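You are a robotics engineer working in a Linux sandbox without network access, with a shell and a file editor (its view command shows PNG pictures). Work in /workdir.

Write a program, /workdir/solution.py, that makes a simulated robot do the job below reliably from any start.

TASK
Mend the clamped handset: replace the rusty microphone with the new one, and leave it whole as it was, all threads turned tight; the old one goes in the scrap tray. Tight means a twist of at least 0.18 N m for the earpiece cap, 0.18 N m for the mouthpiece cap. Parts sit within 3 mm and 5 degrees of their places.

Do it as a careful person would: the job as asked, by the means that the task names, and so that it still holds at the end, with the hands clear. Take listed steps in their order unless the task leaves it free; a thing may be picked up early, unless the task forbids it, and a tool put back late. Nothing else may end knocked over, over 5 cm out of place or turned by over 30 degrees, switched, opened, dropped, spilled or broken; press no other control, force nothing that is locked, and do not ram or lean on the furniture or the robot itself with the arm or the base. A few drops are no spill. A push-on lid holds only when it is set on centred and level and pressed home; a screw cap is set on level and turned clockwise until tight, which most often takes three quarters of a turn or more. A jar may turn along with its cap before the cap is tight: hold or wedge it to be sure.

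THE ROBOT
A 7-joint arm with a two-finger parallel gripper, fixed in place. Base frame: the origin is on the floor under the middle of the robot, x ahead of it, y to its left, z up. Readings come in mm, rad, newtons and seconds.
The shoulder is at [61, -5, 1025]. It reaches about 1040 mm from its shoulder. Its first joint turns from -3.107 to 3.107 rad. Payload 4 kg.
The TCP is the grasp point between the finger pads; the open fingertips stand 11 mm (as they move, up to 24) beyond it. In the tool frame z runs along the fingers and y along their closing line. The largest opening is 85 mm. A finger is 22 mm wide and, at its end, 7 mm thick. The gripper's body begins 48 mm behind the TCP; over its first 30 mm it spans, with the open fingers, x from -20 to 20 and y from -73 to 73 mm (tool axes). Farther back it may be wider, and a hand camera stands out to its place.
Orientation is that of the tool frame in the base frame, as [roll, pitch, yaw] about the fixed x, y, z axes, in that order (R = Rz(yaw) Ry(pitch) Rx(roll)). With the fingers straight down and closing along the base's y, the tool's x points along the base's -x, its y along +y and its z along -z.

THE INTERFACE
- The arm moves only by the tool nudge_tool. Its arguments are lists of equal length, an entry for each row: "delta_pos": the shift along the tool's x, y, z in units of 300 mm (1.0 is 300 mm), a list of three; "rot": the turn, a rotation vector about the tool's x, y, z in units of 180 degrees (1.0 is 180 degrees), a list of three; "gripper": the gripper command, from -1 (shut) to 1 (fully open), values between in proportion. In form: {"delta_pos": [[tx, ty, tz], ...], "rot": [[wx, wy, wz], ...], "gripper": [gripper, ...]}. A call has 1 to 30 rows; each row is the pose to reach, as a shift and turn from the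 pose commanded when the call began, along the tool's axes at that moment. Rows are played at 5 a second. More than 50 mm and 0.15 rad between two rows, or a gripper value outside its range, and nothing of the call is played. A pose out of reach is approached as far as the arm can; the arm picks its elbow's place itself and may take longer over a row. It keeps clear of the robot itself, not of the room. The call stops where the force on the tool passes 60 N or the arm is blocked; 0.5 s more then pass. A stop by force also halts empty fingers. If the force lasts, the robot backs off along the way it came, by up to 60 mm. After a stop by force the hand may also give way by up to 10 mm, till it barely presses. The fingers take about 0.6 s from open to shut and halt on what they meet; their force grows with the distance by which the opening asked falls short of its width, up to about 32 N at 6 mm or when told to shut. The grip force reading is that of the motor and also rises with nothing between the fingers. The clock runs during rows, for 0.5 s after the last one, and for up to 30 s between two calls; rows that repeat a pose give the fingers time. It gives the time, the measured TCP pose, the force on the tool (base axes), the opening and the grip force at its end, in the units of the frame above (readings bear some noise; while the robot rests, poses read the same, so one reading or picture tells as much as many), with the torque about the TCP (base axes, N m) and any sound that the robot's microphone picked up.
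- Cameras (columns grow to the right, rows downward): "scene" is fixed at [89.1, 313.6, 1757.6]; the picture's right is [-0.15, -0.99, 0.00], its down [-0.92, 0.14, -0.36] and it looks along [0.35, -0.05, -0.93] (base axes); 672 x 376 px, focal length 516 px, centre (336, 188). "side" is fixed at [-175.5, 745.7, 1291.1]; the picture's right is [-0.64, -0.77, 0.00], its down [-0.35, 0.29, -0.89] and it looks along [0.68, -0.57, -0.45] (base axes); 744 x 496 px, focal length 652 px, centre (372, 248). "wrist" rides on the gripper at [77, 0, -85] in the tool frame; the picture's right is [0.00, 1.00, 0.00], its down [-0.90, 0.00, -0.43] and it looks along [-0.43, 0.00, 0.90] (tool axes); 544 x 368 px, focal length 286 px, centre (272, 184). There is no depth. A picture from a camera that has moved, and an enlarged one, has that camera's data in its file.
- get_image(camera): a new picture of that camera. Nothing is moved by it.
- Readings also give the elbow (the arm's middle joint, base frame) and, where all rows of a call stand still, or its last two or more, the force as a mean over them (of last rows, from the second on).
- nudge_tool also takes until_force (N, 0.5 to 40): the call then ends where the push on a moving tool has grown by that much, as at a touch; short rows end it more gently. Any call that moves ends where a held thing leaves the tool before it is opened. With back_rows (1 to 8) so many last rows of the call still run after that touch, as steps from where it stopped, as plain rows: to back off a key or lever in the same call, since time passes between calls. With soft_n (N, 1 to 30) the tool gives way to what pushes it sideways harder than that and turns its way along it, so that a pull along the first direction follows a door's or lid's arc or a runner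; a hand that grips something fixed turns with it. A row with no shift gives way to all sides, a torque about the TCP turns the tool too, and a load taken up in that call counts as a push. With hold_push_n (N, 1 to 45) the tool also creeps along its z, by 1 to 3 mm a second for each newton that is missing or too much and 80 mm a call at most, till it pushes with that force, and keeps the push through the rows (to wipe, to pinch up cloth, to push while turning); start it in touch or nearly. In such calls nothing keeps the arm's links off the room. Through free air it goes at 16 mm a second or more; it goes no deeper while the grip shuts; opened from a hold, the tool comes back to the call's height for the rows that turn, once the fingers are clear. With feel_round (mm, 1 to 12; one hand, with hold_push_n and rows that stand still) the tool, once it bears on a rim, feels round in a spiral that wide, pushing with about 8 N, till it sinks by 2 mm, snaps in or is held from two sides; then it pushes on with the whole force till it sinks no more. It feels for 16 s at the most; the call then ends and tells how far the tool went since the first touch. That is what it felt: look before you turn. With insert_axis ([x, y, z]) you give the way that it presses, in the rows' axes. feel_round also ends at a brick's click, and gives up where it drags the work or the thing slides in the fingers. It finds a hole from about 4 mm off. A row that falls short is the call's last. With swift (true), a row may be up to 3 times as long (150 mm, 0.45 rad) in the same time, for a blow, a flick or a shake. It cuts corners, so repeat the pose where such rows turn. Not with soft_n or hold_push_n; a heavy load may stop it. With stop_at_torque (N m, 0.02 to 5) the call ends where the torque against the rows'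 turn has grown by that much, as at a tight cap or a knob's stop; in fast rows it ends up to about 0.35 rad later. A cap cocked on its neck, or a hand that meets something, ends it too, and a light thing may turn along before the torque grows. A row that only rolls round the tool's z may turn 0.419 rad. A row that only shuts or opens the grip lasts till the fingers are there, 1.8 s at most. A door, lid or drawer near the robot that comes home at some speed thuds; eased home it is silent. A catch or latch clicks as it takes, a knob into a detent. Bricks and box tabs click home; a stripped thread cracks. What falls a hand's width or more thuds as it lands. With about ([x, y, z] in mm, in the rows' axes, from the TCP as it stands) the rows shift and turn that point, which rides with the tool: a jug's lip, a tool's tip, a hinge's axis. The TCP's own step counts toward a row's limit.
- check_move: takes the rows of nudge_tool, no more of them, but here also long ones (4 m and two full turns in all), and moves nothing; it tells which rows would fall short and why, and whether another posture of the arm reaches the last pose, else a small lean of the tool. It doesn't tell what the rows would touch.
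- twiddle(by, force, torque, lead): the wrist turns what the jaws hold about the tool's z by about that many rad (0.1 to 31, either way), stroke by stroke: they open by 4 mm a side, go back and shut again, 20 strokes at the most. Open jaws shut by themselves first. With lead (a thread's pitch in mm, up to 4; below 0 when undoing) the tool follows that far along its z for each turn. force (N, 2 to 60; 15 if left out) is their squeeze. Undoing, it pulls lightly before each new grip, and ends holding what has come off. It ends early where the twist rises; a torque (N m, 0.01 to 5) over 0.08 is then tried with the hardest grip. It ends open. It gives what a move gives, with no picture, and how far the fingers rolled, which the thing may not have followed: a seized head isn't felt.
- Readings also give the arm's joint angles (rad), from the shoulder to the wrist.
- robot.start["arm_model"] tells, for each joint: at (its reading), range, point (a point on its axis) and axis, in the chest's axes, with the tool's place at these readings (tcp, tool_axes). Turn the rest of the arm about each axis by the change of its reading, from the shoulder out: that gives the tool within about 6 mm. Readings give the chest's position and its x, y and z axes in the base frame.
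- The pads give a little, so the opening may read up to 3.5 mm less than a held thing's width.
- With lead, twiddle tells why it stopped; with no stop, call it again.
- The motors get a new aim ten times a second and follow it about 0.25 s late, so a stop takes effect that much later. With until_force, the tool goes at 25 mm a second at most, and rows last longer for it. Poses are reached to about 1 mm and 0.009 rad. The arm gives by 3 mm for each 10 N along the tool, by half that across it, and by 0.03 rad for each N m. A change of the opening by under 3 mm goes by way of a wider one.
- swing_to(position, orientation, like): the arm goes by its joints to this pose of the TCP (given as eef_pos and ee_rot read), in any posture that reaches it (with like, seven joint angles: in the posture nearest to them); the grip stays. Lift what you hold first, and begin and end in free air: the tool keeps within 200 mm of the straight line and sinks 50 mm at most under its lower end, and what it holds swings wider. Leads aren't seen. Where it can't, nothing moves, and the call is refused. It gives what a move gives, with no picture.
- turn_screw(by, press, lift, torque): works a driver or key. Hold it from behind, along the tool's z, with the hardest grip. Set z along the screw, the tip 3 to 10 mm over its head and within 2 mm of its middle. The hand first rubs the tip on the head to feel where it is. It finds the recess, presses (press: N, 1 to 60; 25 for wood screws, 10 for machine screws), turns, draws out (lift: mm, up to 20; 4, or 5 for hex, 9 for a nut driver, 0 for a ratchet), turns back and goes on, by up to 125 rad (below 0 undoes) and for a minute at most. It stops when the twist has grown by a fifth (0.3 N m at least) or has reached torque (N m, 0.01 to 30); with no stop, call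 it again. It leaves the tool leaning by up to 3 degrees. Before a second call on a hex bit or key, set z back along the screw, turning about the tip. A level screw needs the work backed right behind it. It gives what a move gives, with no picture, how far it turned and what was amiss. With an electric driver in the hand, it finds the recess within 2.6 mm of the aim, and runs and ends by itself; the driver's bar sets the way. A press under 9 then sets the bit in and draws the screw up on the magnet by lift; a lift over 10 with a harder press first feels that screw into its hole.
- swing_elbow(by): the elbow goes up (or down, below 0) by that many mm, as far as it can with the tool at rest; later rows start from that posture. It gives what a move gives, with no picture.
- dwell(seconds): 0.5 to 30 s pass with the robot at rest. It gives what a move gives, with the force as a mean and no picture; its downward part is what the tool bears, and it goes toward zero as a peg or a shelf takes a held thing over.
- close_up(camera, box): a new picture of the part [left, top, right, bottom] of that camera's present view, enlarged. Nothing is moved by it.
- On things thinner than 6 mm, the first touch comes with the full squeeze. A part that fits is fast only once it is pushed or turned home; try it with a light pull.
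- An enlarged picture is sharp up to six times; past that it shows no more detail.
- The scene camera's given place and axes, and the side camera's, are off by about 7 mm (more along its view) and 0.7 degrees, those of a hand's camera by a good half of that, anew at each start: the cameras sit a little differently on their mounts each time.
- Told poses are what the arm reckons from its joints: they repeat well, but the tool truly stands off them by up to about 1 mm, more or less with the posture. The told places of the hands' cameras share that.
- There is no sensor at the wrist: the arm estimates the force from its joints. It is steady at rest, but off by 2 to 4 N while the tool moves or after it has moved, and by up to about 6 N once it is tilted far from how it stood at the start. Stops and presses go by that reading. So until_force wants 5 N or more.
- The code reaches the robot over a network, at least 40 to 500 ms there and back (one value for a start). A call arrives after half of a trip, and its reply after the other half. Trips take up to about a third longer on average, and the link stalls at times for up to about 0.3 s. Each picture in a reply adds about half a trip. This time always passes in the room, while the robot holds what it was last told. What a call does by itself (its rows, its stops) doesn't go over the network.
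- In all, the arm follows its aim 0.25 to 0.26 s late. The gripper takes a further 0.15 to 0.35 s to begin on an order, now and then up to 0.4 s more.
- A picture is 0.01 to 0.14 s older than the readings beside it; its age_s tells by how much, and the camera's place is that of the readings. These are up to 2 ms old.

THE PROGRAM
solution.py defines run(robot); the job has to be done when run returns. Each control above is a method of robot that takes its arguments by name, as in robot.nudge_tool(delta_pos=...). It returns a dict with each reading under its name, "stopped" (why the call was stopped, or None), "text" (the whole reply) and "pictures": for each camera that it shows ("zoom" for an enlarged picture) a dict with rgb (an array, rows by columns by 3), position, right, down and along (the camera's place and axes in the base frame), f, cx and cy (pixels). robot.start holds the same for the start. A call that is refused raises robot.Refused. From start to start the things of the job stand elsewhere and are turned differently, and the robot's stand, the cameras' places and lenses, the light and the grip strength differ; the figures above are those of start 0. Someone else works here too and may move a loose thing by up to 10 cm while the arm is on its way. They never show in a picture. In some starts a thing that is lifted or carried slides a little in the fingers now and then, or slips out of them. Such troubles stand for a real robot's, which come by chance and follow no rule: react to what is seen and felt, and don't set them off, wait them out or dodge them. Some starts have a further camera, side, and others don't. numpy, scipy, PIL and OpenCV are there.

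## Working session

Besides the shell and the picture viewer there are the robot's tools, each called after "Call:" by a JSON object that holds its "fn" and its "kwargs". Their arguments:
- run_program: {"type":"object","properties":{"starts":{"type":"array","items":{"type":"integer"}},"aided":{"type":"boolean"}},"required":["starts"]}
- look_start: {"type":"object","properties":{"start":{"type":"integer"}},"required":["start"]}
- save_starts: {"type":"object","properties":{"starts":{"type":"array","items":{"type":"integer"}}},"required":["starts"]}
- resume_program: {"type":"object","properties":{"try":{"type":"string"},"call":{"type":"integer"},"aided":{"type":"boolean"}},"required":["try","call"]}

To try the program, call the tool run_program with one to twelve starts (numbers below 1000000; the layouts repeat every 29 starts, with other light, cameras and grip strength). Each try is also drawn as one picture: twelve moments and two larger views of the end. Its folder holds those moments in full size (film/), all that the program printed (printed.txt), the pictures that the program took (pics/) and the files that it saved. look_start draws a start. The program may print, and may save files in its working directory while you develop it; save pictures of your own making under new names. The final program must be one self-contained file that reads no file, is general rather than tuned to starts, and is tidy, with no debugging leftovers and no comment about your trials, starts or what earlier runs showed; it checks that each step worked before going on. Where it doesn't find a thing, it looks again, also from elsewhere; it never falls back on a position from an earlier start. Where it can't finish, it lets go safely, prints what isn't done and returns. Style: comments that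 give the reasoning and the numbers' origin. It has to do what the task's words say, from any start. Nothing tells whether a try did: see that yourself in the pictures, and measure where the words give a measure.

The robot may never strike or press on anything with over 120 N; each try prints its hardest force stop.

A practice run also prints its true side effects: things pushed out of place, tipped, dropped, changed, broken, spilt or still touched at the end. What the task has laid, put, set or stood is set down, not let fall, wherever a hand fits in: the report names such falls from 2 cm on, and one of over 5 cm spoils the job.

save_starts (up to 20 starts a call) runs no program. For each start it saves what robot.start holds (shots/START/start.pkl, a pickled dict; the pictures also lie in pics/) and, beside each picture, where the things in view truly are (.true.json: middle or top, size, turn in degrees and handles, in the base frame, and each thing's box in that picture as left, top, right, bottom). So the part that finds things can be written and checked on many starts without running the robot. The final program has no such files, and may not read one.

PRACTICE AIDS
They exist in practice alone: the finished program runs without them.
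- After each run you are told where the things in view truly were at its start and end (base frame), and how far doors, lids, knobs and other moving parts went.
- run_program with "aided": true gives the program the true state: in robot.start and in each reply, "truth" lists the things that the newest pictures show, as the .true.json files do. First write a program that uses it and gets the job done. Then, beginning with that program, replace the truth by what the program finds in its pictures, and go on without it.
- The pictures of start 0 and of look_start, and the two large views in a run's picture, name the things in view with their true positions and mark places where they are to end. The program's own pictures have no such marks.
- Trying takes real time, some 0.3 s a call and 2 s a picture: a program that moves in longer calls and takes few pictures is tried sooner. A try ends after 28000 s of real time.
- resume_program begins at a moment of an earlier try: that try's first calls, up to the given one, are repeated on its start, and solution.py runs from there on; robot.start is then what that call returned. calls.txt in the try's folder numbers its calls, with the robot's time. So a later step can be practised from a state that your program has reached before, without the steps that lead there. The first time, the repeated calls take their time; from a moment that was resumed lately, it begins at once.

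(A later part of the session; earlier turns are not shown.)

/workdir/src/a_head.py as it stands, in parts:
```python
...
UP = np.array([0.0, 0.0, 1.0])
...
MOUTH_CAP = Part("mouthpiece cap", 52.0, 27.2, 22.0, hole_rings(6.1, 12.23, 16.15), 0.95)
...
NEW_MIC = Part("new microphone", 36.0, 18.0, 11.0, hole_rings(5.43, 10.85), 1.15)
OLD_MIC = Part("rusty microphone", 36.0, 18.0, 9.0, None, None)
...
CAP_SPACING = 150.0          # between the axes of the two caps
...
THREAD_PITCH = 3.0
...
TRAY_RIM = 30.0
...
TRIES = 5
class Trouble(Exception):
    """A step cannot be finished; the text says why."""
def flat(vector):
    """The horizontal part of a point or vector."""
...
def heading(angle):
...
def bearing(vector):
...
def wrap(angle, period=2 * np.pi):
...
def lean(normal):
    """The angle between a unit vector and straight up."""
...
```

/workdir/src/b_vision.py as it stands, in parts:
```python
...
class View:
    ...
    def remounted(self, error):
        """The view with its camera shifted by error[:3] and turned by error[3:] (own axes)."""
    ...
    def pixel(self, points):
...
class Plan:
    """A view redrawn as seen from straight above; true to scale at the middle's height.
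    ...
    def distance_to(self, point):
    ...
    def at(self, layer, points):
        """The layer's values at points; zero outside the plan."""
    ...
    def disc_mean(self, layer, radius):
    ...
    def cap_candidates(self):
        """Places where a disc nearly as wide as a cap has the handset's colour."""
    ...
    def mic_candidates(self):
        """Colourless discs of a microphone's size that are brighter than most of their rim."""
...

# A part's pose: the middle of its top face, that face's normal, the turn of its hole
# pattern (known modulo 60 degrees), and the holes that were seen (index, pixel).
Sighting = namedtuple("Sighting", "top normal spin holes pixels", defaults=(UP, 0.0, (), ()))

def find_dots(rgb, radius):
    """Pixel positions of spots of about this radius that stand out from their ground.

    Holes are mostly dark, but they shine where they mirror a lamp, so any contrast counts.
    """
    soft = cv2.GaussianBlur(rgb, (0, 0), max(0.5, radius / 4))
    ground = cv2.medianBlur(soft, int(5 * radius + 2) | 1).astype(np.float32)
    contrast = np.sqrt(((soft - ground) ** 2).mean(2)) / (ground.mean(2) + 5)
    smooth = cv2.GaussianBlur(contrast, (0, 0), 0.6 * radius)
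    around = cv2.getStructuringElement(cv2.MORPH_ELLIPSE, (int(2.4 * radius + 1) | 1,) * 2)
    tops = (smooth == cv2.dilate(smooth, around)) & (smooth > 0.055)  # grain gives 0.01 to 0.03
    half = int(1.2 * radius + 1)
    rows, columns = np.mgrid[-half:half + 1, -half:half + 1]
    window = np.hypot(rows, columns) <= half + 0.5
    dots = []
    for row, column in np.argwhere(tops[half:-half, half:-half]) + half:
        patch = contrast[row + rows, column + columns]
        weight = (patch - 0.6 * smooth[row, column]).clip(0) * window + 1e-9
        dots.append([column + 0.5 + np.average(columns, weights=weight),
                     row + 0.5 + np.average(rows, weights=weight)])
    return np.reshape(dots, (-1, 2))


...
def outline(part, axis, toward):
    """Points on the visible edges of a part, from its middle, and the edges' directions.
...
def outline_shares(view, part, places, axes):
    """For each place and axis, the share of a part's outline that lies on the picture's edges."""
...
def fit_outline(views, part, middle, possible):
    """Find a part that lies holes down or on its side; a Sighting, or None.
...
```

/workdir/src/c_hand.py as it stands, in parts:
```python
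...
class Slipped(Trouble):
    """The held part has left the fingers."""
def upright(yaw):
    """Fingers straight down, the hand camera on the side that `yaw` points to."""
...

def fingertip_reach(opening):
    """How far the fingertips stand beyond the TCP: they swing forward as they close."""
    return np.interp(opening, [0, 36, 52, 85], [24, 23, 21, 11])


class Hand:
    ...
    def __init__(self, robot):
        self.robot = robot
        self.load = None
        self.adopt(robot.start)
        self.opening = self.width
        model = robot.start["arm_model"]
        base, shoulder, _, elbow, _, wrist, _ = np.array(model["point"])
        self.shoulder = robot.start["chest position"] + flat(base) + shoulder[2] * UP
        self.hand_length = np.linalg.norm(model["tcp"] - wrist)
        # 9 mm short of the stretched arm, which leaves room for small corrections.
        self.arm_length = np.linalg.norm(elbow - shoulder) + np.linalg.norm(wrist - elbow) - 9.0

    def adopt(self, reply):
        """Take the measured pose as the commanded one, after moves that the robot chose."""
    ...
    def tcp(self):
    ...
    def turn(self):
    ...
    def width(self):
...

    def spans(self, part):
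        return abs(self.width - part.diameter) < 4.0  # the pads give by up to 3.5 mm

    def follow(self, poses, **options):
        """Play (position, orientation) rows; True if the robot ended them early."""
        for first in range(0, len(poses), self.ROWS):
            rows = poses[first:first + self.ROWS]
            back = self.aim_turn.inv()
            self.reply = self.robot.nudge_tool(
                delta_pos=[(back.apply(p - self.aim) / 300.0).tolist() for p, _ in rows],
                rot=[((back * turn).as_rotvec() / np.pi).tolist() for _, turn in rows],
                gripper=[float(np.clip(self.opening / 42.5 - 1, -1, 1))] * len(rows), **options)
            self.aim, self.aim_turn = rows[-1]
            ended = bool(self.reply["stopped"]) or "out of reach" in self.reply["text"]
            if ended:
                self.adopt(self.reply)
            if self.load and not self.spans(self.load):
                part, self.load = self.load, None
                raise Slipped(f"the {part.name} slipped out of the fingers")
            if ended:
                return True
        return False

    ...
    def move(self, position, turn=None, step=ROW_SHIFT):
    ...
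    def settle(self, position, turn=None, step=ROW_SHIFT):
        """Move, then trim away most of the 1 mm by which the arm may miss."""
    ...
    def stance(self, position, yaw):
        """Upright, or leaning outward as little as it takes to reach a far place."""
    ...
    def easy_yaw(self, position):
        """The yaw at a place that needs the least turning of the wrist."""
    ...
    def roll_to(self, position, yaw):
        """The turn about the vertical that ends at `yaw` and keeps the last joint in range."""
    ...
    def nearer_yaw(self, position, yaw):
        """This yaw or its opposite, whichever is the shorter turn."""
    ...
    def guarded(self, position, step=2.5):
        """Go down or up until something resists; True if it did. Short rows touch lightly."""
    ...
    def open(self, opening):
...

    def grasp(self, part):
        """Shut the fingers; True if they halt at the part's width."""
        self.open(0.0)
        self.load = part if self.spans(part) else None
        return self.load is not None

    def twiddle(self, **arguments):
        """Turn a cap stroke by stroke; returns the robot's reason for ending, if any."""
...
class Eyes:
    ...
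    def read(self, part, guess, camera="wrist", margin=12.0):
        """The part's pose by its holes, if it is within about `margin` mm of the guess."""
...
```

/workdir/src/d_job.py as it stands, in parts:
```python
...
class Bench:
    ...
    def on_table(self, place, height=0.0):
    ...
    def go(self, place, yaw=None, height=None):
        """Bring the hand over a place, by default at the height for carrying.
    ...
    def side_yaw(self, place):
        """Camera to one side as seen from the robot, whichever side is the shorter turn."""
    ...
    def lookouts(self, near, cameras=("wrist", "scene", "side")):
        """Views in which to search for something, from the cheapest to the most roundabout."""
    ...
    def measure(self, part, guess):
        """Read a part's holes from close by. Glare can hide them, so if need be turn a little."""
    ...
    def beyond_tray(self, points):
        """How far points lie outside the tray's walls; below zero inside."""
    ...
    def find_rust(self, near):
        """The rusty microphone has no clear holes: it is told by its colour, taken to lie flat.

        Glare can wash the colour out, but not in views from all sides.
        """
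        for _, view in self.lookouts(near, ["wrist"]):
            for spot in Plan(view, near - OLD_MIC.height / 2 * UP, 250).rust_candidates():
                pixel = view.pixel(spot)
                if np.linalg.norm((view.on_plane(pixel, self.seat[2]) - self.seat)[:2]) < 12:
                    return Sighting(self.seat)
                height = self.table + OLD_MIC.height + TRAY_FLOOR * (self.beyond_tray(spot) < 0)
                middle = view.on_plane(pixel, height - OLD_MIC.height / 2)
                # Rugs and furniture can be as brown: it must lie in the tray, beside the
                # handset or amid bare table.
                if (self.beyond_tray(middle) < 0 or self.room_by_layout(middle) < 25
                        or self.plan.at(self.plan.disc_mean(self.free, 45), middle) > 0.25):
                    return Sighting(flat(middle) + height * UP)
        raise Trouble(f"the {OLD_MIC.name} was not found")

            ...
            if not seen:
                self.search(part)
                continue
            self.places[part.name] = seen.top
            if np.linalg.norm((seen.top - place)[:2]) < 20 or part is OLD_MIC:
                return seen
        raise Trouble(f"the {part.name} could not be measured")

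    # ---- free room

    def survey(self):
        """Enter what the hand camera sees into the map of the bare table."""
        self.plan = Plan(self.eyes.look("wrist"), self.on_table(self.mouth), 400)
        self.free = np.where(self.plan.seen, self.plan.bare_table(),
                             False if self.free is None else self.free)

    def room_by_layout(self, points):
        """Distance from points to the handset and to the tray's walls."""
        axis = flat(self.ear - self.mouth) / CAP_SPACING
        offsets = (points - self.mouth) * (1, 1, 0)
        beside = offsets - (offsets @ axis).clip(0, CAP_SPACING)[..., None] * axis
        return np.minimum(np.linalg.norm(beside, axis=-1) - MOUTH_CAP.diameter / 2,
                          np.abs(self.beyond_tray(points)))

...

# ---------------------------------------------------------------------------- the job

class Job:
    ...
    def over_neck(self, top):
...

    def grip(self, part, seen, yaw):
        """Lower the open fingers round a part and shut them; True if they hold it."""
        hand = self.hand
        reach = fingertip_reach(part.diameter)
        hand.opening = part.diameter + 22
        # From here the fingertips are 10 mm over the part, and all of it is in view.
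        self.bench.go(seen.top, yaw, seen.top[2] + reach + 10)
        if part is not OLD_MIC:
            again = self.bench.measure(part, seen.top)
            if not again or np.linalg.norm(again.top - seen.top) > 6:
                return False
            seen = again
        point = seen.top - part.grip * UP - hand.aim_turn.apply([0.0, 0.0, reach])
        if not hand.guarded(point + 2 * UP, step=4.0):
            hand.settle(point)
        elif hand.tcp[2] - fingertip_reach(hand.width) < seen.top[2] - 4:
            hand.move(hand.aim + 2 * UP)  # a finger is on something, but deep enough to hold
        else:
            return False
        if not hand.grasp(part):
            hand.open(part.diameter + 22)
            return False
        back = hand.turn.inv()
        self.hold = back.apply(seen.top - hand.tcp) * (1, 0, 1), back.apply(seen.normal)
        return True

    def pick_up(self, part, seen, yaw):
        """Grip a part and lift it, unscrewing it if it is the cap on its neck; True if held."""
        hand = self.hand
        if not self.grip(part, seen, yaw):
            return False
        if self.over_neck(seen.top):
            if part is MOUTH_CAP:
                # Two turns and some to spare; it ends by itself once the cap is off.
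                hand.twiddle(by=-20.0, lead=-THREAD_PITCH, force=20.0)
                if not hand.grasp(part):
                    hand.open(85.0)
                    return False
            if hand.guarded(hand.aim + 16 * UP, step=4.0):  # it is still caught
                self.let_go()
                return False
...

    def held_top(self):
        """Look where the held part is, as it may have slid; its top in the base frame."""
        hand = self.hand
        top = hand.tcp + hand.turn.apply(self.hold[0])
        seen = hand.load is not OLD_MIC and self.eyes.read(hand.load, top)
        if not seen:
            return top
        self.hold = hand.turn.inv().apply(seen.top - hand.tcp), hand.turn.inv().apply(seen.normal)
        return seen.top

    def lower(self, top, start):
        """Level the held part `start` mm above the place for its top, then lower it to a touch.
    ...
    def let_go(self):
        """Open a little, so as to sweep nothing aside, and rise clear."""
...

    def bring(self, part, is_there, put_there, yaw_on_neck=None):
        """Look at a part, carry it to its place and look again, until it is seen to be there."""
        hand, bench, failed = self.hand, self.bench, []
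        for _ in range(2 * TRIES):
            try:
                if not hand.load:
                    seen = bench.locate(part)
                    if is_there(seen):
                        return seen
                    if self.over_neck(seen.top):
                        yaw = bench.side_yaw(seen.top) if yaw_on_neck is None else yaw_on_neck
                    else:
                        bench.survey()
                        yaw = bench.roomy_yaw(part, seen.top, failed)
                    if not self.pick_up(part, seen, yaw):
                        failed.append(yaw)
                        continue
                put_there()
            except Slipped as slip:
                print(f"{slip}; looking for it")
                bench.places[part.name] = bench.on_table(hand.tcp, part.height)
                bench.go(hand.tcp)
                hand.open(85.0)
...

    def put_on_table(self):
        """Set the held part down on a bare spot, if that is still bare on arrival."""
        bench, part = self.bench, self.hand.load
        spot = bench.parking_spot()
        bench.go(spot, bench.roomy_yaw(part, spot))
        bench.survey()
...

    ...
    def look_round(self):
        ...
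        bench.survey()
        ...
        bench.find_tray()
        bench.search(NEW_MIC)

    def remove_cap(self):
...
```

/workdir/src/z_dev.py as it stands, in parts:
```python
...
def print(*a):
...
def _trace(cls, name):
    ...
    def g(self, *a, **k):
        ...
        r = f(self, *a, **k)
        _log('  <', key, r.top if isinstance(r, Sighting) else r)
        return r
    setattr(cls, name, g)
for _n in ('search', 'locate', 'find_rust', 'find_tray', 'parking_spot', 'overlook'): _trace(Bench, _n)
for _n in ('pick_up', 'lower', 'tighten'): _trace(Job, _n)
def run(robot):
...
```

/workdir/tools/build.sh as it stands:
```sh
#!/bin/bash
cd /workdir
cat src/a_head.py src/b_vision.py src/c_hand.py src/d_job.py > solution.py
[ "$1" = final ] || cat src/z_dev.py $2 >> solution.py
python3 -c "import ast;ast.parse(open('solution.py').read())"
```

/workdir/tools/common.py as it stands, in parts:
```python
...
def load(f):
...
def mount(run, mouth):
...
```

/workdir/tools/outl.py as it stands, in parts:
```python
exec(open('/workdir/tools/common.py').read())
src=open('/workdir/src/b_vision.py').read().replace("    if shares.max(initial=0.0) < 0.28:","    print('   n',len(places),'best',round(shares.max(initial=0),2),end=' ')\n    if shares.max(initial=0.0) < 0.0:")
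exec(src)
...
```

```bash
cd /workdir && python3 - <<'E'
p='src/c_hand.py'; s=open(p).read()
s=s.replace('''        self.load = None
        self.adopt(robot.start)
''','''        self.load = self.load_width = None
        self.adopt(robot.start)
''')
s=s.replace('''    def spans(self, part):
        return abs(self.width - part.diameter) < 4.0  # the pads give by up to 3.5 mm
''','''    def spans(self, width):
        return abs(self.width - width) < 4.0  # the pads give by up to 3.5 mm
''')
s=s.replace("if self.load and not self.spans(self.load):","if self.load and not self.spans(self.load_width):")
s=s.replace('''    def grasp(self, part):
        """Shut the fingers; True if they halt at the part's width."""
        self.open(0.0)
        self.load = part if self.spans(part) else None
        return self.load is not None
''','''    def grasp(self, part, on_side=False):
        """Shut the fingers; True if they halt at the part's size, else they open again."""
        self.open(0.0)
        if self.spans(part.diameter) or (on_side and self.spans(part.height)):
            self.load, self.load_width = part, self.width
        else:
            self.open(part.diameter + 22)
        return self.load is not None
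''')
open(p,'w').write(s)

p='src/b_vision.py'; s=open(p).read()
old=s[s.index("# A part's pose: the middle"):s.index('def find_dots(')]
new='''class Sighting(namedtuple("Pose", "top normal spin holes pixels", defaults=(UP, 0.0, (), ()))):
    """A part's pose: the middle of its top, the normal of the face with the holes, the turn
    of their pattern (known modulo 60 degrees), and the holes that were seen (index, pixel).
    """

    @property
    def fallen(self):
        return self.normal[2] < 0.5

    @property
    def on_side(self):
        return abs(self.normal[2]) < 0.5


'''
s=s.replace(old,new)
open(p,'w').write(s)

p='src/d_job.py'; s=open(p).read()
old=s[s.index('                # Rugs and furniture can be as brown'):s.index('    # ---- free room')]
new='''                if self.over_table(middle):  # rugs and furniture can be as brown
                    return Sighting(flat(middle) + height * UP)
        raise Trouble(f"the {OLD_MIC.name} was not found")

    def search(self, part):
        """Search the table round the place where a part was last; its rough pose."""
        near = self.on_table(self.places.get(part.name, self.mouth))
        views = []
        for camera, view in self.lookouts(near):
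            plan = Plan(view, near + part.height * UP, 450)
            for guess in plan.mic_candidates() if part is NEW_MIC else plan.cap_candidates():
                if part is NEW_MIC and np.linalg.norm(guess - self.places[OLD_MIC.name]) < 25:
                    continue  # in glare the rusty one could pass for new
                seen = self.eyes.read(part, guess, camera)
                # It may lie on the handset; a drawing on the leaflet is steeper or seems far.
                if seen and -40 < seen.top[2] - guess[2] < 90 and lean(seen.normal) < 0.6:
                    return seen
            views += [view] * (camera == "wrist")
        # Its holes show from nowhere, so it has fallen over.
        seen = fit_outline(views, part, near, lambda points: (
            self.over_table(points) & (self.from_parts(points, but=part) > 10)))
        if not seen:
            raise Trouble(f"the {part.name} was not found")
        return seen

    def locate(self, part):
        """Go over a part and measure it from there, searching if it is not where it was."""
        rough = None
        for _ in range(TRIES):
            place = self.places[part.name]
            # The leaflet stands on the far side: keep the camera away from there.
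            self.go(place, self.side_yaw(place) if abs(self.hand.twist) < 1.0 else None)
            seen = self.find_rust(place) if part is OLD_MIC else self.measure(part, place)
            if not seen and rough and rough.fallen:
                return rough
            rough = seen or self.search(part)
            self.places[part.name] = rough.top
            if seen and (np.linalg.norm((seen.top - place)[:2]) < 20 or part is OLD_MIC):
                return seen
        raise Trouble(f"the {part.name} could not be measured")

'''
s=s.replace(old,new)

old=s[s.index('    def room_by_layout(self, points):'):s.index('# ---------------------------------------------------------------------------- the job')]
new='''    def from_parts(self, points, but):
        """The level distance from points to the handset and to the parts, but for one."""
        axis = flat(self.ear - self.mouth) / CAP_SPACING
        along = ((points - self.mouth) @ axis).clip(0, CAP_SPACING)
        middles = [self.mouth + along[..., None] * axis]
        middles += [place for name, place in self.places.items() if name != but.name]
        return np.min([np.linalg.norm((points - middle)[..., :2], axis=-1) for middle in middles],
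                      axis=0) - MOUTH_CAP.diameter / 2

    def room_by_layout(self, points, part):
        """The room that the other known things, the tray's walls included, leave for a part."""
        return np.minimum(self.from_parts(points, part), np.abs(self.beyond_tray(points)))

    def over_table(self, points):
        """Whether points lie in the tray, by the handset or amid bare table."""
        return ((self.beyond_tray(points) < 0) | (self.from_parts(points, OLD_MIC) < 25)
                | (self.plan.at(self.plan.disc_mean(self.free, 45), points) > 0.25))

    def bare_room(self):
        """The room round each cell of the map. Only patches that reach the handset's board
        count, as only those are surely this table. Closer than 330 mm the arm would be cramped.
        """
        plan = self.plan
        room = plan.room(self.free)
        patches = cv2.connectedComponents((room > 6).astype(np.uint8))[1]
        by_board = (plan.distance_to((self.mouth + self.ear) / 2) < 75) & (patches > 0)
        return room * np.isin(patches, patches[by_board]) * (plan.distance_to(np.zeros(3)) > 330)

    def parking_spot(self):
        """A bare place for the cap: roomy, near the mouthpiece and rather toward the robot."""
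        plan = self.plan
        # The fingers will need room round the new microphone, too.
        room = np.minimum(self.bare_room(), plan.distance_to(self.places[NEW_MIC.name]) - 45)
        outward = (plan.points - self.mouth) @ heading(bearing(self.mouth))
        score = np.minimum(room, 75) - 0.08 * plan.distance_to(self.mouth) - 0.1 * outward.clip(0)
        if room.max() < 42:  # what the opened fingers need
            raise Trouble("there is no room to put the cap down")
        return plan.points[np.unravel_index(np.where(room < 42, -np.inf, score).argmax(),
                                            score.shape)]

    def turning_spot(self, part):
        """A bare place, and the yaw of a clear lane through it in which the hand can lean low."""
        hand, room = self.hand, self.bare_room()[::4, ::4]
        spots, room = self.plan.points[::4, ::4][room > 42], room[room > 42]
        behind = np.cross(self.ear - self.mouth, UP) / CAP_SPACING  # toward the leaflet
        behind *= np.sign(behind @ self.mouth)
        best = 0.0, None, None
        for yaw in bearing(self.mouth) + np.radians(range(-120, 121, 15)):
            # Over this stretch the leaning hand, 146 mm wide, or its camera is under 80 mm high.
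            lane = spots[:, None] + np.arange(-130, 111, 20)[:, None] * heading(yaw)
            clear = np.minimum(self.room_by_layout(lane, part), 70 - (lane - self.mouth) @ behind)
            score = np.minimum(clear.min(1), 85) + 0.3 * np.minimum(room, 70)
            for tilt in TURNING_TILTS:
                wrists = spots - tilted(yaw, tilt).apply([0.0, 0.0, hand.hand_length + 20])
                span = np.linalg.norm(wrists - hand.shoulder, axis=1)
                score *= (span > hand.arm_length / 2) & (span < hand.arm_length - 20)
            if score.max(initial=0.0) > best[0]:
                best = score.max(), spots[score.argmax()], yaw
        if best[0] < 70:
            raise Trouble(f"there is no room to turn the {part.name} over")
        return best[1:]

    def roomy_yaw(self, part, seen, failed=()):
        """The hand's turn that leaves the fingers most room beside a part on the table."""
        hand, plan, place = self.hand, self.plan, seen.top
        own = plan.distance_to(place) < part.diameter / 2 + 14  # with its side and its shadow
        room = plan.room(self.free | own)
        reach = np.arange(part.diameter / 2 + 12, part.diameter / 2 + 40, 4.0)  # finger's bulk

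        def merit(yaw):
            closing = hand.stance(place + 40 * UP, yaw).apply([0.0, 1.0, 0.0])
            fingers = place + np.concatenate([reach, -reach])[:, None] * closing
            return (min(plan.at(room, fingers).min(), 25.0)
                    + min(self.room_by_layout(fingers, part).min(), 25.0)
                    - 8 * max(0.0, np.cos(yaw - bearing(place)))  # camera toward the leaflet
                    - 150 * abs(closing[2])  # a leaning hand must still close level
                    - 2 * abs(hand.roll_to(place, yaw))
                    - 30 * sum(abs(wrap(yaw - other, np.pi)) < 0.4 for other in failed))

        if seen.on_side:  # by its faces, or straight across them
            return max(bearing(seen.normal) + np.arange(4) * np.pi / 2, key=merit)
        return max(hand.easy_yaw(place) + np.radians(np.arange(0, 360, 10)), key=merit)


'''
s=s.replace(old,new)

old=s[s.index('    def grip(self, part, seen, yaw):'):s.index('    def held_top(self):')]
new='''    def grip(self, part, seen, yaw):
        """Lower the open fingers round a part and shut them; True if they hold it."""
        hand = self.hand
        reach = fingertip_reach(part.diameter)
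        hand.opening = part.diameter + 22
        # From here the fingertips are 10 mm over the part, and all of it is in view.
        self.bench.go(seen.top, yaw,
                      seen.top[2] + seen.on_side * (part.diameter - part.height) + reach + 10)
        if len(seen.holes):
            again = self.bench.measure(part, seen.top)
            if not again or np.linalg.norm(again.top - seen.top) > 6:
                return False
            seen = again
        point = seen.top - part.grip * UP - hand.aim_turn.apply([0.0, 0.0, reach])
        if not hand.guarded(point + 2 * UP, step=4.0):
            hand.settle(point)
        elif hand.tcp[2] - fingertip_reach(hand.width) < seen.top[2] - 4:
            hand.move(hand.aim + 2 * UP)  # a finger is on something, but deep enough to hold
        else:
            return False
        back = hand.turn.inv()
        self.hold = (back.apply(seen.top - hand.tcp) * (1, 0, 1),
                     back.apply(UP if seen.fallen else seen.normal))
        # Off the neck, the rusty microphone may be on its side unnoticed.
        return hand.grasp(part, seen.on_side or (part is OLD_MIC and not self.over_neck(seen.top)))

    def pick_up(self, part, seen, yaw):
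        """Grip a part and lift it, unscrewing it if it is the cap on its neck; True if held."""
        hand = self.hand
        if not self.grip(part, seen, yaw):
            return False
        if self.over_neck(seen.top):
            if part is MOUTH_CAP:
                # Two turns and some to spare; it ends by itself once the cap is off.
                hand.twiddle(by=-20.0, lead=-THREAD_PITCH, force=20.0)
                if not hand.grasp(part):
                    return False
            if hand.guarded(hand.aim + 16 * UP, step=4.0):  # it is still caught
                self.let_go()
                return False
        return True

'''
s=s.replace(old,new)

old=s[s.index('    def bring(self, part'):s.index('    def put_on_table(self):')]
new='''    def quarter_turn(self, part, spot, yaw):
        """Turn a part's top away from the camera: take it leaning one way, put it down leaning
        the other. It is on its side or flat by turns; False if the fingers did not get it.
        """
        hand = self.hand
        taking, putting = (tilted(yaw, tilt) for tilt in TURNING_TILTS)
        # The fingertips go as far past its middle as lets their corners clear the table.
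        ahead = [0.0, 0.0, fingertip_reach(part.diameter) - (part.height / 2 - 6)]
        aloft = spot + (part.diameter + 20) * UP
        hand.opening = part.diameter + 22
        self.bench.go(spot, yaw)
        hand.move(aloft - taking.apply(ahead), taking)
        hand.guarded(spot + height * UP - taking.apply(ahead), step=4.0)
        if not hand.grasp(part):
            return False
        hand.move(aloft - taking.apply(ahead), step=20.0)
        hand.move(aloft - putting.apply(ahead), putting)
        hand.guarded(spot - putting.apply(ahead))
        hand.open(part.diameter + 14)
        hand.move(aloft - putting.apply(ahead), step=15.0)
        return True

    def turn_upright(self, on_side):
        """Put the held, fallen part down where there is room, and turn it till its holes are up."""
        hand, bench, part = self.hand, self.bench, self.hand.load
        spot, yaw = bench.turning_spot(part)
        top = spot + part.height * UP
        # Its axis must lie along the lane, also if it is held by its faces.
        bench.go(spot, hand.nearer_yaw(spot, yaw + np.pi / 2 * hand.spans(part.height)))
        self.lower(top, TRAY_RIM + 3)
        self.let_go()
        for _ in range(3):
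            height = (part.diameter if on_side else part.height) / 2
            if not self.quarter_turn(part, spot, height, yaw):
                return
            on_side = not on_side
            bench.go(spot, yaw)
            if not on_side and bench.measure(part, top):
                return

    def bring(self, part, is_there, put_there, yaw_on_neck=None):
        """Look at a part, carry it to its place and look again, until it is seen to be there."""
        hand, bench, failed = self.hand, self.bench, []
        for _ in range(3 * TRIES):
            try:
                if hand.load:
                    put_there()
                    continue
                seen = bench.locate(part)
                if not seen.fallen and is_there(seen):
                    return
                if self.over_neck(seen.top):
                    yaw = bench.side_yaw(seen.top) if yaw_on_neck is None else yaw_on_neck
                else:
                    bench.survey()
                    yaw = bench.roomy_yaw(part, seen, failed)
                if not self.pick_up(part, seen, yaw):
                    failed.append(yaw)
                elif seen.fallen:
                    self.turn_upright(seen.on_side)
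            except Slipped as slip:
                print(f"{slip}; looking for it")
                bench.places[part.name] = bench.on_table(hand.tcp, part.height)
                bench.go(hand.tcp)
                hand.open(85.0)
        raise Trouble(f"the {part.name} could not be brought to its place")

'''
new=new.replace("def quarter_turn(self, part, spot, yaw):","def quarter_turn(self, part, spot, height, yaw):")
s=s.replace(old,new)
s=s.replace("bench.go(spot, bench.roomy_yaw(part, spot))","bench.go(spot, bench.roomy_yaw(part, Sighting(spot)))")
s=s.replace("        bench.search(NEW_MIC)\n","        bench.places[NEW_MIC.name] = bench.search(NEW_MIC).top\n")
open(p,'w').write(s)

p='src/c_hand.py'; s=open(p).read()
s=s.replace('''def fingertip_reach(opening):''','''def tilted(yaw, tilt):
    """Likewise, but with the fingers swung toward the camera's side by `tilt`."""
    return upright(yaw) * Rotation.from_rotvec([0.0, tilt, 0.0])


# A quarter turn apart, and uneven so that both the camera and the wrist clear the table.
TURNING_TILTS = np.radians([-35.0, 55.0])


def fingertip_reach(opening):''')
open(p,'w').write(s)
E
python3 - <<'E'
exec(open('/workdir/src/a_head.py').read()+open('/workdir/src/b_vision.py').read()+open('/workdir/src/c_hand.py').read())
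for t in TURNING_TILTS: print(np.degrees(t), tilted(0,t).apply([0,0,1]).round(2), 'camera', tilted(0,t).apply([77,0,-85]).round(0))
E
sed -i "s/'parking_spot', 'overlook')/'parking_spot', 'overlook', 'turning_spot')/; s/'pick_up', 'lower', 'tighten')/'pick_up', 'lower', 'tighten', 'quarter_turn')/; s/r.top if isinstance(r, Sighting) else r/(r.top, r.normal) if isinstance(r, Sighting) else r/" src/z_dev.py; grep -n "rot\|camera" start0/pics/000_wrist.json
```

```text
-35.0 [-0.57 -0.   -0.82] camera [112.   0.  25.]
55.0 [ 0.82 -0.   -0.57] camera [-25.   0. 112.]
```

```bash
cd /workdir && tools/build.sh dev src/z_drop.py
```

```text
(no output)
```

Call:
{"fn": "run_program", "kwargs": {"starts": [10,11], "aided": true}}

```text
start 10: the program ran to its end; ended at 190 s after 140 calls; force stops 0; side effects: hs mouth cap on the floor; picture: runs/016_start10/film.png
truly, at the start (base frame, mm): new microphone middle [400.0, 270.0, 749.0], turned -117.0 degrees; earpiece cap middle [336.0, 484.0, 802.0], turned -45.0 degrees; mouthpiece cap middle [442.0, 378.0, 803.0], turned -45.0 degrees; scrap tray top [235.0, 374.0, 744.0], turned 158.0 degrees; scrap tray middle [235.0, 374.0, 755.0], turned -22.0 degrees
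truly, at the end (base frame, mm): new microphone middle [400.0, 270.0, 749.0], turned -117.0 degrees; earpiece cap middle [336.0, 484.0, 802.0], turned -45.0 degrees; rusty microphone middle [441.0, 379.0, 802.0], turned -44.0 degrees; scrap tray top [235.0, 374.0, 744.0], turned 158.0 degrees
DROP mouthpiece cap 0.12 [450.4 364.7 867.8]
the mouthpiece cap slipped out of the fingers; looking for it
Stopped: the mouthpiece cap was not found. Not done: take off the mouthpiece cap; put the rusty microphone in the scrap tray; seat the new microphone; screw the mouthpiece cap on tight; make sure that the earpiece cap is tight
t=189.6 calls=140 overlook=9 find_tray=1 search:new=1 parking_spot=2 locate:mouthpiece=2 pick_up:mouthpiece=1 search:mouthpiece=1

start 11: the program ran to its end; ended at 277 s after 258 calls; force stops 0; side effects: hs mic on the floor; picture: runs/016_start11/film.png
truly, at the start (base frame, mm): new microphone middle [660.0, 137.0, 749.0], turned -6.0 degrees; earpiece cap middle [513.0, 378.0, 802.0], turned -45.0 degrees; mouthpiece cap middle [619.0, 272.0, 803.0], turned -45.0 degrees; scrap tray top [433.0, 241.0, 744.0], turned 161.0 degrees; scrap tray middle [433.0, 241.0, 755.0], turned -19.0 degrees; handset leaflet middle [677.0, 517.0, 873.0], turned -56.0 degrees
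truly, at the end (base frame, mm): earpiece cap middle [513.0, 378.0, 802.0], turned -45.0 degrees; mouthpiece cap middle [584.0, 189.0, 754.0], turned 46.0 degrees; rusty microphone middle [433.0, 243.0, 753.0], turned -159.0 degrees; scrap tray top [433.0, 241.0, 744.0], turned 161.0 degrees
truly, parts that move: television power button slides from 0 (shut) to 2 (open) mm: -0 at the start, -0 to -0 on the way, -0 at the end
DROP mouthpiece cap 0.53 [578.  191.2 866.8]
the mouthpiece cap slipped out of the fingers; looking for it
DROP rusty microphone 0.57 [506.7 233.4 866.6]
the rusty microphone slipped out of the fingers; looking for it
DROP new microphone 1.0 [618.8 271.8 866.9]
the new microphone slipped out of the fingers; looking for it
Stopped: the new microphone was not found. Not done: seat the new microphone; screw the mouthpiece cap on tight; make sure that the earpiece cap is tight
t=276.8 calls=258 overlook=9 find_tray=1 search:new=2 parking_spot=2 locate:mouthpiece=2 pick_up:mouthpiece=1 locate:rusty=3 find_rust=3 pick_up:rusty=2 lower=1 locate:new=2 pick_up:new=1
```

```bash
cd /workdir && cat > src/z_fall.py <<'E'

# ---- development: lay the cap and the new microphone down fallen, to exercise the recovery
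_todo = {MOUTH_CAP.name, NEW_MIC.name}
def _lay(job):
    hand, bench, part = job.hand, job.bench, job.hand.load
    rng = np.random.default_rng(int(abs(hand.robot.start['eef_pos'][1]) * 10) + SEED + int(part.height))
    _todo.discard(part.name)
    spot, yaw = bench.turning_spot(part)
    top = spot + part.height * UP
    bench.go(spot, hand.nearer_yaw(spot, yaw)); job.lower(top, 33); job.let_go()
    n = int(rng.integers(1, 3))
    for k in range(n):
        job.quarter_turn(part, spot, (part.diameter if k else part.height) / 2, yaw)
    job.grip(part, Sighting(top, heading(yaw) if n == 1 else -UP), yaw)
    room = bench.bare_room()
    ok = (room > part.diameter / 2 + 3) & (bench.plan.distance_to(bench.mouth) < 200) & (bench.room_by_layout(bench.plan.points, part) > part.diameter / 2 + 4)
    place = rng.choice(bench.plan.points[ok])
    bench.go(place, bench.roomy_yaw(part, Sighting(place)))
    job.lower(place + part.height * UP, 33); job.let_go()
    bench.go(place + [*rng.uniform(-40, 40, 2), 0])
    print('LAID', part.name, ['', 'side', 'upside down'][n], place)
    raise Slipped('test')
def _wrap(name):
    f = getattr(Job, name)
    def g(self, *a):
        if self.hand.load.name in _todo: _lay(self)
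        return f(self, *a)
    setattr(Job, name, g)
_wrap('put_on_neck')
SEED = 0
E
tools/build.sh dev src/z_fall.py
```

```text
(no output)
```

Call:
{"fn": "run_program", "kwargs": {"starts": [10,11], "aided": true}}

```text
start 10: the program ran to its end; ended at 449 s after 435 calls; force stops 0; side effects: none; picture: runs/017_start10/film.png
truly, at the start (base frame, mm): new microphone middle [400.0, 270.0, 749.0], turned -117.0 degrees; earpiece cap middle [336.0, 484.0, 802.0], turned -45.0 degrees; mouthpiece cap middle [442.0, 378.0, 803.0], turned -45.0 degrees; scrap tray top [235.0, 374.0, 744.0], turned 158.0 degrees; scrap tray middle [235.0, 374.0, 755.0], turned -22.0 degrees
truly, at the end (base frame, mm): new microphone middle [580.0, 326.0, 758.0], turned 178.0 degrees; earpiece cap middle [336.0, 484.0, 802.0], turned -45.0 degrees; mouthpiece cap middle [511.0, 267.0, 754.0], turned -11.0 degrees; rusty microphone middle [236.0, 375.0, 753.0], turned -45.0 degrees; scrap tray top [235.0, 374.0, 744.0], turned 158.0 degrees
LAID new microphone side [583.89 326.06 740.3 ]
test; looking for it
Stopped: the new microphone was not found. Not done: seat the new microphone; screw the mouthpiece cap on tight; make sure that the earpiece cap is tight
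t=449.2 calls=435 overlook=16 find_tray=1 search:new=3 parking_spot=2 locate:mouthpiece=2 pick_up:mouthpiece=1 lower=4 locate:rusty=2 find_rust=2 pick_up:rusty=1 locate:new=3 pick_up:new=2 turning_spot:new=1 quarter_turn:new=1

start 11: the program ran to its end; ended at 857 s after 597 calls; force stops 0; side effects: none; picture: runs/017_start11/film.png
truly, at the start (base frame, mm): new microphone middle [660.0, 137.0, 749.0], turned -6.0 degrees; earpiece cap middle [513.0, 378.0, 802.0], turned -45.0 degrees; mouthpiece cap middle [619.0, 272.0, 803.0], turned -45.0 degrees; scrap tray top [433.0, 241.0, 744.0], turned 161.0 degrees; scrap tray middle [433.0, 241.0, 755.0], turned -19.0 degrees; handset leaflet middle [677.0, 517.0, 873.0], turned -56.0 degrees
truly, at the end (base frame, mm): new microphone middle [619.0, 272.0, 802.0], turned -8.0 degrees; earpiece cap middle [513.0, 378.0, 802.0], turned -49.0 degrees; mouthpiece cap middle [619.0, 272.0, 803.0], turned 164.0 degrees; rusty microphone middle [433.0, 243.0, 753.0], turned -45.0 degrees; scrap tray top [433.0, 241.0, 744.0], turned 161.0 degrees; handset leaflet middle [677.0, 517.0, 873.0], turned -56.0 degrees; scrap tray middle [433.0, 241.0, 755.0], turned -19.0 degrees; pocket router middle [378.0, 668.0, 768.0], turned -45.0 degrees; blue plug middle [295.0, 595.0, 744.0], turned -45.0 degrees; television power button middle [761.0, 690.0, 1060.0], slid to -0.0 (shut 0.0, open 2.0); blue lead middle [193.0, 533.0, 742.0]; blue plug middle [256.0, 635.0, 744.0], turned -45.0 degrees
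truly, parts that move: television power button slides from 0 (shut) to 2 (open) mm: -0 at the start, -0 to -0 on the way, -0 at the end
LAID new microphone side [759.02 180.51 739.98]
test; looking for it
LAID mouthpiece cap side [695.02 182.51 739.98]
test; looking for it
t=857.4 calls=597 overlook=16 find_tray=1 search:new=2 parking_spot=2 locate:mouthpiece=9 pick_up:mouthpiece=4 lower=10 locate:rusty=2 find_rust=2 pick_up:rusty=1 locate:new=4 pick_up:new=3 turning_spot:new=2 quarter_turn:new=4 turning_spot:mouthpiece=2 quarter_turn:mouthpiece=4 search:mouthpiece=1 tighten:mouthpiece=1 tighten:earpiece=1 locate:earpiece=2
```

```bash
cd /workdir && awk '/LAID/{f=1} f' runs/017_start10/log.txt | grep -vE "close_up|get_image|-> None|overlook" | cut -c1-170 | head -60; echo; grep -A42 -m2 "> turning_spot" runs/017_start11/log.txt | tail -42 | cut -c1-150
```

```text
LAID new microphone side [583.89 326.06 740.3 ]
test; looking for it
   #114 nudge t249.3 p[593.7, 306.4, 867.0] y-1.409 w50.4 g0.1 Fz-0.3 Tz0.17 j7 -1.709   
   #115 nudge t251.1 p[593.7, 306.5, 867.0] y-1.409 w85.1 g0.1 Fz-0.2 Tz0.17 j7 -1.709   
  > locate:new
   #116 nudge t252.4 p[593.7, 306.5, 867.0] y-1.409 w85.1 g0.1 Fz-0.1 Tz0.17 j7 -1.709   
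   #118 nudge t254.5 p[593.6, 306.9, 867.4] y-0.909 w85.1 g0.0 Fz1.4 Tz-0.05 j7 -1.267   
  > search:new
   #145 nudge t267.2 p[592.4, 306.9, 1080.0] y0.475 w85.1 g0.1 Fz0.9 Tz-0.07 j7 -0.031   
   #164 nudge t275.5 p[476.3, 247.2, 1079.0] y0.473 w85.1 g0.1 Fz1.4 Tz-0.09 j7 -0.045   
   #182 nudge t284.2 p[400.2, 483.1, 1079.1] y0.872 w85.1 g0.0 Fz0.1 Tz-0.03 j7 -0.108   
   #200 nudge t294.1 p[625.0, 47.4, 1079.6] y0.075 w85.1 g0.1 Fz0.8 Tz0.06 j7 0.049   
   #219 nudge t303.4 p[673.8, 348.5, 1078.7] y0.471 w85.1 g0.2 Fz0.6 Tz0.0 j7 -0.028   
   #235 nudge t313.5 p[193.5, 640.5, 1079.2] y1.272 w85.1 g0.0 Fz0.4 Tz-0.02 j7 -0.103   
   #254 nudge t326.6 p[632.0, -212.2, 1079.4] y-0.323 w85.1 g0.1 Fz1.5 Tz0.04 j7 0.162   
  < search:new (array([581.8, 325.7, 758.3]), array([-0., -0., -1.]))
   #272 nudge t342.0 p[581.5, 325.8, 866.1] y-1.061 w85.1 g0.0 Fz2.1 Tz0.12 j7 -1.321   
   #274 nudge t344.1 p[581.2, 326.0, 867.1] y-0.562 w85.1 g0.1 Fz-0.2 Tz-0.02 j7 -0.878   
  < locate:new (array([581.8, 325.7, 758.3]), array([-0., -0., -1.]))
  > pick_up:new
   #277 nudge t351.7 p[581.0, 324.7, 885.2] y3.105 w58.3 g0.1 Fz1.0 Tz0.04 j7 2.396   
   #278 nudge t353.2 p[581.7, 325.2, 790.7] y3.103 w58.3 g0.2 Fz0.1 Tz0.14 j7 2.381   
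   #279 nudge t354.9 p[581.3, 325.8, 771.7] y3.103 w58.3 g0.0 Fz0.9 Tz0.03 j7 2.375 {'until_force': 6.0}  
   #280 nudge t356.0 p[581.4, 325.6, 769.3] y3.103 w58.3 g0.0 Fz0.1 Tz0.02 j7 2.374   
   #281 nudge t357.1 p[581.7, 325.7, 770.4] y3.103 w58.3 g0.0 Fz-0.1 Tz0.0 j7 2.375   
   #282 nudge t359.2 p[581.7, 325.7, 770.4] y3.103 w18.1 g30.9 Fz0.0 Tz0.0 j7 2.375   
      TRUE new microphone [580.0, 326.0, 758.0] 178.0 90
   #283 nudge t360.9 p[581.7, 325.7, 770.4] y3.103 w58.3 g0.1 Fz-0.1 Tz0.01 j7 2.375   
  < pick_up:new False
  > locate:new
   #284 nudge t362.7 p[580.8, 325.3, 866.5] y3.103 w58.3 g0.1 Fz-1.1 Tz-0.01 j7 2.393   
   #286 nudge t364.8 p[581.3, 325.0, 866.5] y2.604 w58.3 g0.0 Fz0.4 Tz0.1 j7 1.948   
  > search:new
   #313 nudge t378.9 p[580.3, 325.3, 1080.0] y0.509 w58.3 g0.0 Fz2.7 Tz-0.01 j7 0.003   
   #331 nudge t386.8 p[466.7, 261.5, 1079.2] y0.511 w58.3 g0.1 Fz0.2 Tz-0.01 j7 0.019   
   #349 nudge t395.3 p[383.4, 494.4, 1079.2] y0.906 w58.3 g0.0 Fz-1.1 Tz0.14 j7 -0.056   
   #367 nudge t405.1 p[620.9, 68.0, 1079.6] y0.108 w58.3 g0.0 Fz0.1 Tz-0.04 j7 0.096   
   #385 nudge t413.9 p[661.8, 370.6, 1080.1] y0.506 w58.3 g0.1 Fz0.5 Tz0.06 j7 0.002   
   #401 nudge t423.4 p[170.9, 644.8, 1078.1] y1.307 w58.3 g0.0 Fz-1.7 Tz0.09 j7 -0.077   
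   #418 nudge t435.2 p[636.4, -191.0, 1078.5] y-0.288 w58.3 g0.1 Fz-0.4 Tz-0.11 j7 0.199   
Stopped: the new microphone was not found. Not done: seat the new microphone; screw the mouthpiece cap on tight; make sure that the earpiece cap is tight
   #435 nudge t449.2 p[634.1, -191.3, 968.8] y-0.293 w58.3 g0.2 Fz0.0 Tz-0.06 j7 0.267   

  < turning_spot:new (array([291.02, 472.51, 739.98]), np.float64(-0.6324991932852436))
   #285 nudge t337.8 p[291.0, 472.4, 870.2] y-0.632 w35.7 g19.9 Fz-0.6 Tz-0.12 j7 -1.361   
      TRUE new microphone [291.0, 472.0, 854.0] 53.0 89
  > lower
   #286 close_up {'camera': 'wrist', 'box': [200, 177, 343, 320]}
      read new microphone [291.19 472.17 858.77] -> None
   #287 nudge t339.6 p[290.3, 472.6, 805.5] y-0.632 w35.7 g19.5 Fz0.5 Tz-0.14 j7 -1.318   
      TRUE new microphone [291.0, 473.0, 789.0] 53.0 89
   #288 close_up {'camera': 'wrist', 'box': [200, 177, 343, 320]}
      TRUE new microphone [291.0, 473.0, 790.0] 53.0 89
      read new microphone [290.66 472.46 794.07] -> None
   #289 nudge t343.6 p[290.2, 472.9, 774.1] y-0.632 w35.7 g19.4 Fz1.2 Tz0.04 j7 -1.297 {'until_force': 6.0} stopped in row 16: the force on the tool c
      TRUE new microphone [291.0, 473.0, 758.0] 53.0 89
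   #290 nudge t344.9 p[290.5, 472.6, 774.1] y-0.632 w35.7 g19.9 Fz1.7 Tz-0.06 j7 -1.299 {'until_force': 6.0} stopped in row 3: the force on the tool c
   #291 close_up {'camera': 'wrist', 'box': [200, 177, 343, 320]}
      read new microphone [290.86 472.46 762.67] -> None
  < lower 4.690912067399154
   #292 nudge t346.9 p[290.4, 472.8, 774.1] y-0.632 w50.5 g0.1 Fz1.8 Tz-0.04 j7 -1.299   
      TRUE new microphone [291.0, 473.0, 758.0] 54.0 90
   #293 nudge t348.1 p[290.6, 472.6, 796.6] y-0.63 w50.5 g0.1 Fz-0.3 Tz-0.07 j7 -1.316   
  > quarter_turn:new
   #294 nudge t349.6 p[290.6, 472.3, 867.4] y-0.632 w58.5 g0.1 Fz0.0 Tz-0.22 j7 -1.382   
   #295 nudge t351.5 p[299.9, 465.9, 812.5] y-0.632 w58.5 g0.0 Fz-0.5 Tz-0.21 j7 -0.771   
   #296 nudge t354.1 p[300.8, 465.6, 774.1] y-0.632 w58.5 g0.1 Fz0.7 Tz-0.1 j7 -0.714 {'until_force': 6.0}  
   #297 nudge t355.8 p[300.8, 465.5, 774.1] y-0.632 w35.7 g19.8 Fz0.9 Tz-0.01 j7 -0.714   
   #298 nudge t357.0 p[300.1, 465.5, 812.8] y-0.632 w35.7 g19.8 Fz-0.4 Tz-0.17 j7 -0.773   
      TRUE new microphone [290.0, 473.0, 796.0] 54.0 90
   #299 nudge t360.3 p[277.6, 482.4, 807.0] y-0.64 w35.7 g20.3 Fz2.1 Tz0.07 j7 -1.944   
      TRUE new microphone [291.0, 473.0, 795.0] 81.0 180
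   #300 nudge t365.1 p[277.5, 482.7, 762.1] y-0.639 w35.7 g19.8 Fz1.7 Tz0.01 j7 -1.988 {'until_force': 6.0} stopped in row 21: the force on the tool c
      TRUE new microphone [290.0, 473.0, 750.0] 81.0 180
   #301 nudge t366.5 p[277.5, 482.6, 762.1] y-0.639 w35.7 g20.0 Fz2.0 Tz-0.07 j7 -1.988 {'until_force': 6.0} stopped in row 3: the force on the tool c
      TRUE new microphone [291.0, 473.0, 750.0] 81.0 180
   #302 nudge t368.1 p[277.4, 482.6, 762.1] y-0.639 w49.8 g0.1 Fz0.9 Tz-0.05 j7 -1.988   
   #303 nudge t369.8 p[278.3, 481.8, 807.4] y-0.639 w49.8 g0.1 Fz1.9 Tz-0.08 j7 -1.948   
  < quarter_turn:new True
   #304 nudge t372.2 p[292.0, 472.1, 867.4] y-0.632 w49.8 g0.1 Fz1.2 Tz-0.06 j7 -1.363   
   #305 close_up {'camera': 'wrist', 'box': [230, 123, 313, 205]}
      read new microphone [291.02 472.51 757.98] -> None
   #306 nudge t374.1 p[291.6, 472.5, 867.5] y-0.134 w49.8 g0.0 Fz0.4 Tz-0.09 j7 -0.937   
   #307 close_up {'camera': 'wrist', 'box': [230, 123, 312, 205]}
      read new microphone [291.02 472.51 757.98] -> None
```

```bash
cd /workdir && cat > tools/outl2.py <<'E'
exec(open('/workdir/tools/common.py').read())
def show(run,part,xy,mouth,files,tiles,verbose=True):
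    err,top,mis=mount(run,mouth); z=top[2]-77.2
    vs=[load(f).remounted(err) for f in files]
    c=np.array([*xy,z]); pl=Plan(vs[1],c,20); P=pl.points.reshape(-1,3)
    axes=[-UP]+[heading(a) for a in np.radians(range(0,180,10))]
    S=np.array([outline_shares(v,part,P,axes) for v in vs]); s=S.mean(0)
    i=s[:,0].argmax(); k,l=np.unravel_index(s[:,1:].argmax(),s[:,1:].shape); l+=1
    print(run,'flat',round(s[i,0],2),(P[i]-c)[:2],(S[:,i,0]*100).astype(int),'side',round(s[k,l],2),(P[k]-c)[:2],(l-1)*10,(S[:,k,l]*100).astype(int))
    for v in vs:
        im=cv2.resize(v.rgb,None,fx=4,fy=4,interpolation=cv2.INTER_CUBIC)
        mid=P[k]+part.diameter/2*UP
        for q in v.pixel(mid+outline(part,axes[l],v.origin-mid)[0])*4: cv2.circle(im,tuple(int(x) for x in q),1,(255,0,255),-1)
        u=(v.pixel(c+12*UP)*4).astype(int); im=np.pad(im,((500,500),(500,500),(0,0)))
        tile=im[max(0,u[1]+420):u[1]+580,max(0,u[0]+420):u[0]+580]
        tiles.append(tile if tile.shape==(160,160,3) else np.zeros((160,160,3),np.uint8))
if __name__=='__main__':
    tiles=[]
    fs=sorted(glob.glob('runs/017_start10/pics/*_wrist.png')); print([f[-13:-10] for f in fs])
    show('runs/017_start10',NEW_MIC,(580,326),(442,378),fs[-17:-9],tiles)
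    show('runs/017_start10',NEW_MIC,(580,326),(442,378),fs[-8:],tiles)
    Image.fromarray(np.vstack([np.hstack(tiles[i:i+8]) for i in range(0,len(tiles),8)])).save('/tmp/m.png')
E
python3 tools/outl2.py
```

```text
['000', '001', '023', '024', '027', '028', '029', '046', '060', '061', '071', '081', '082', '085', '141', '167', '186', '204', '222', '241', '257', '276', '297', '310', '336', '354', '372', '390', '408', '424', '441']
runs/017_start10 flat 0.25 [2. 0.] [41 28 36 27 12 20 16 14] side 0.23 [2. 0.] 100 [43 48 25 36 -1 30 -3  1]
runs/017_start10 flat 0.22 [0. 0.] [16 27 28 26 42 14  1 19] side 0.23 [6. 0.] 90 [49 39 25 19  9 39  0 -1]
```

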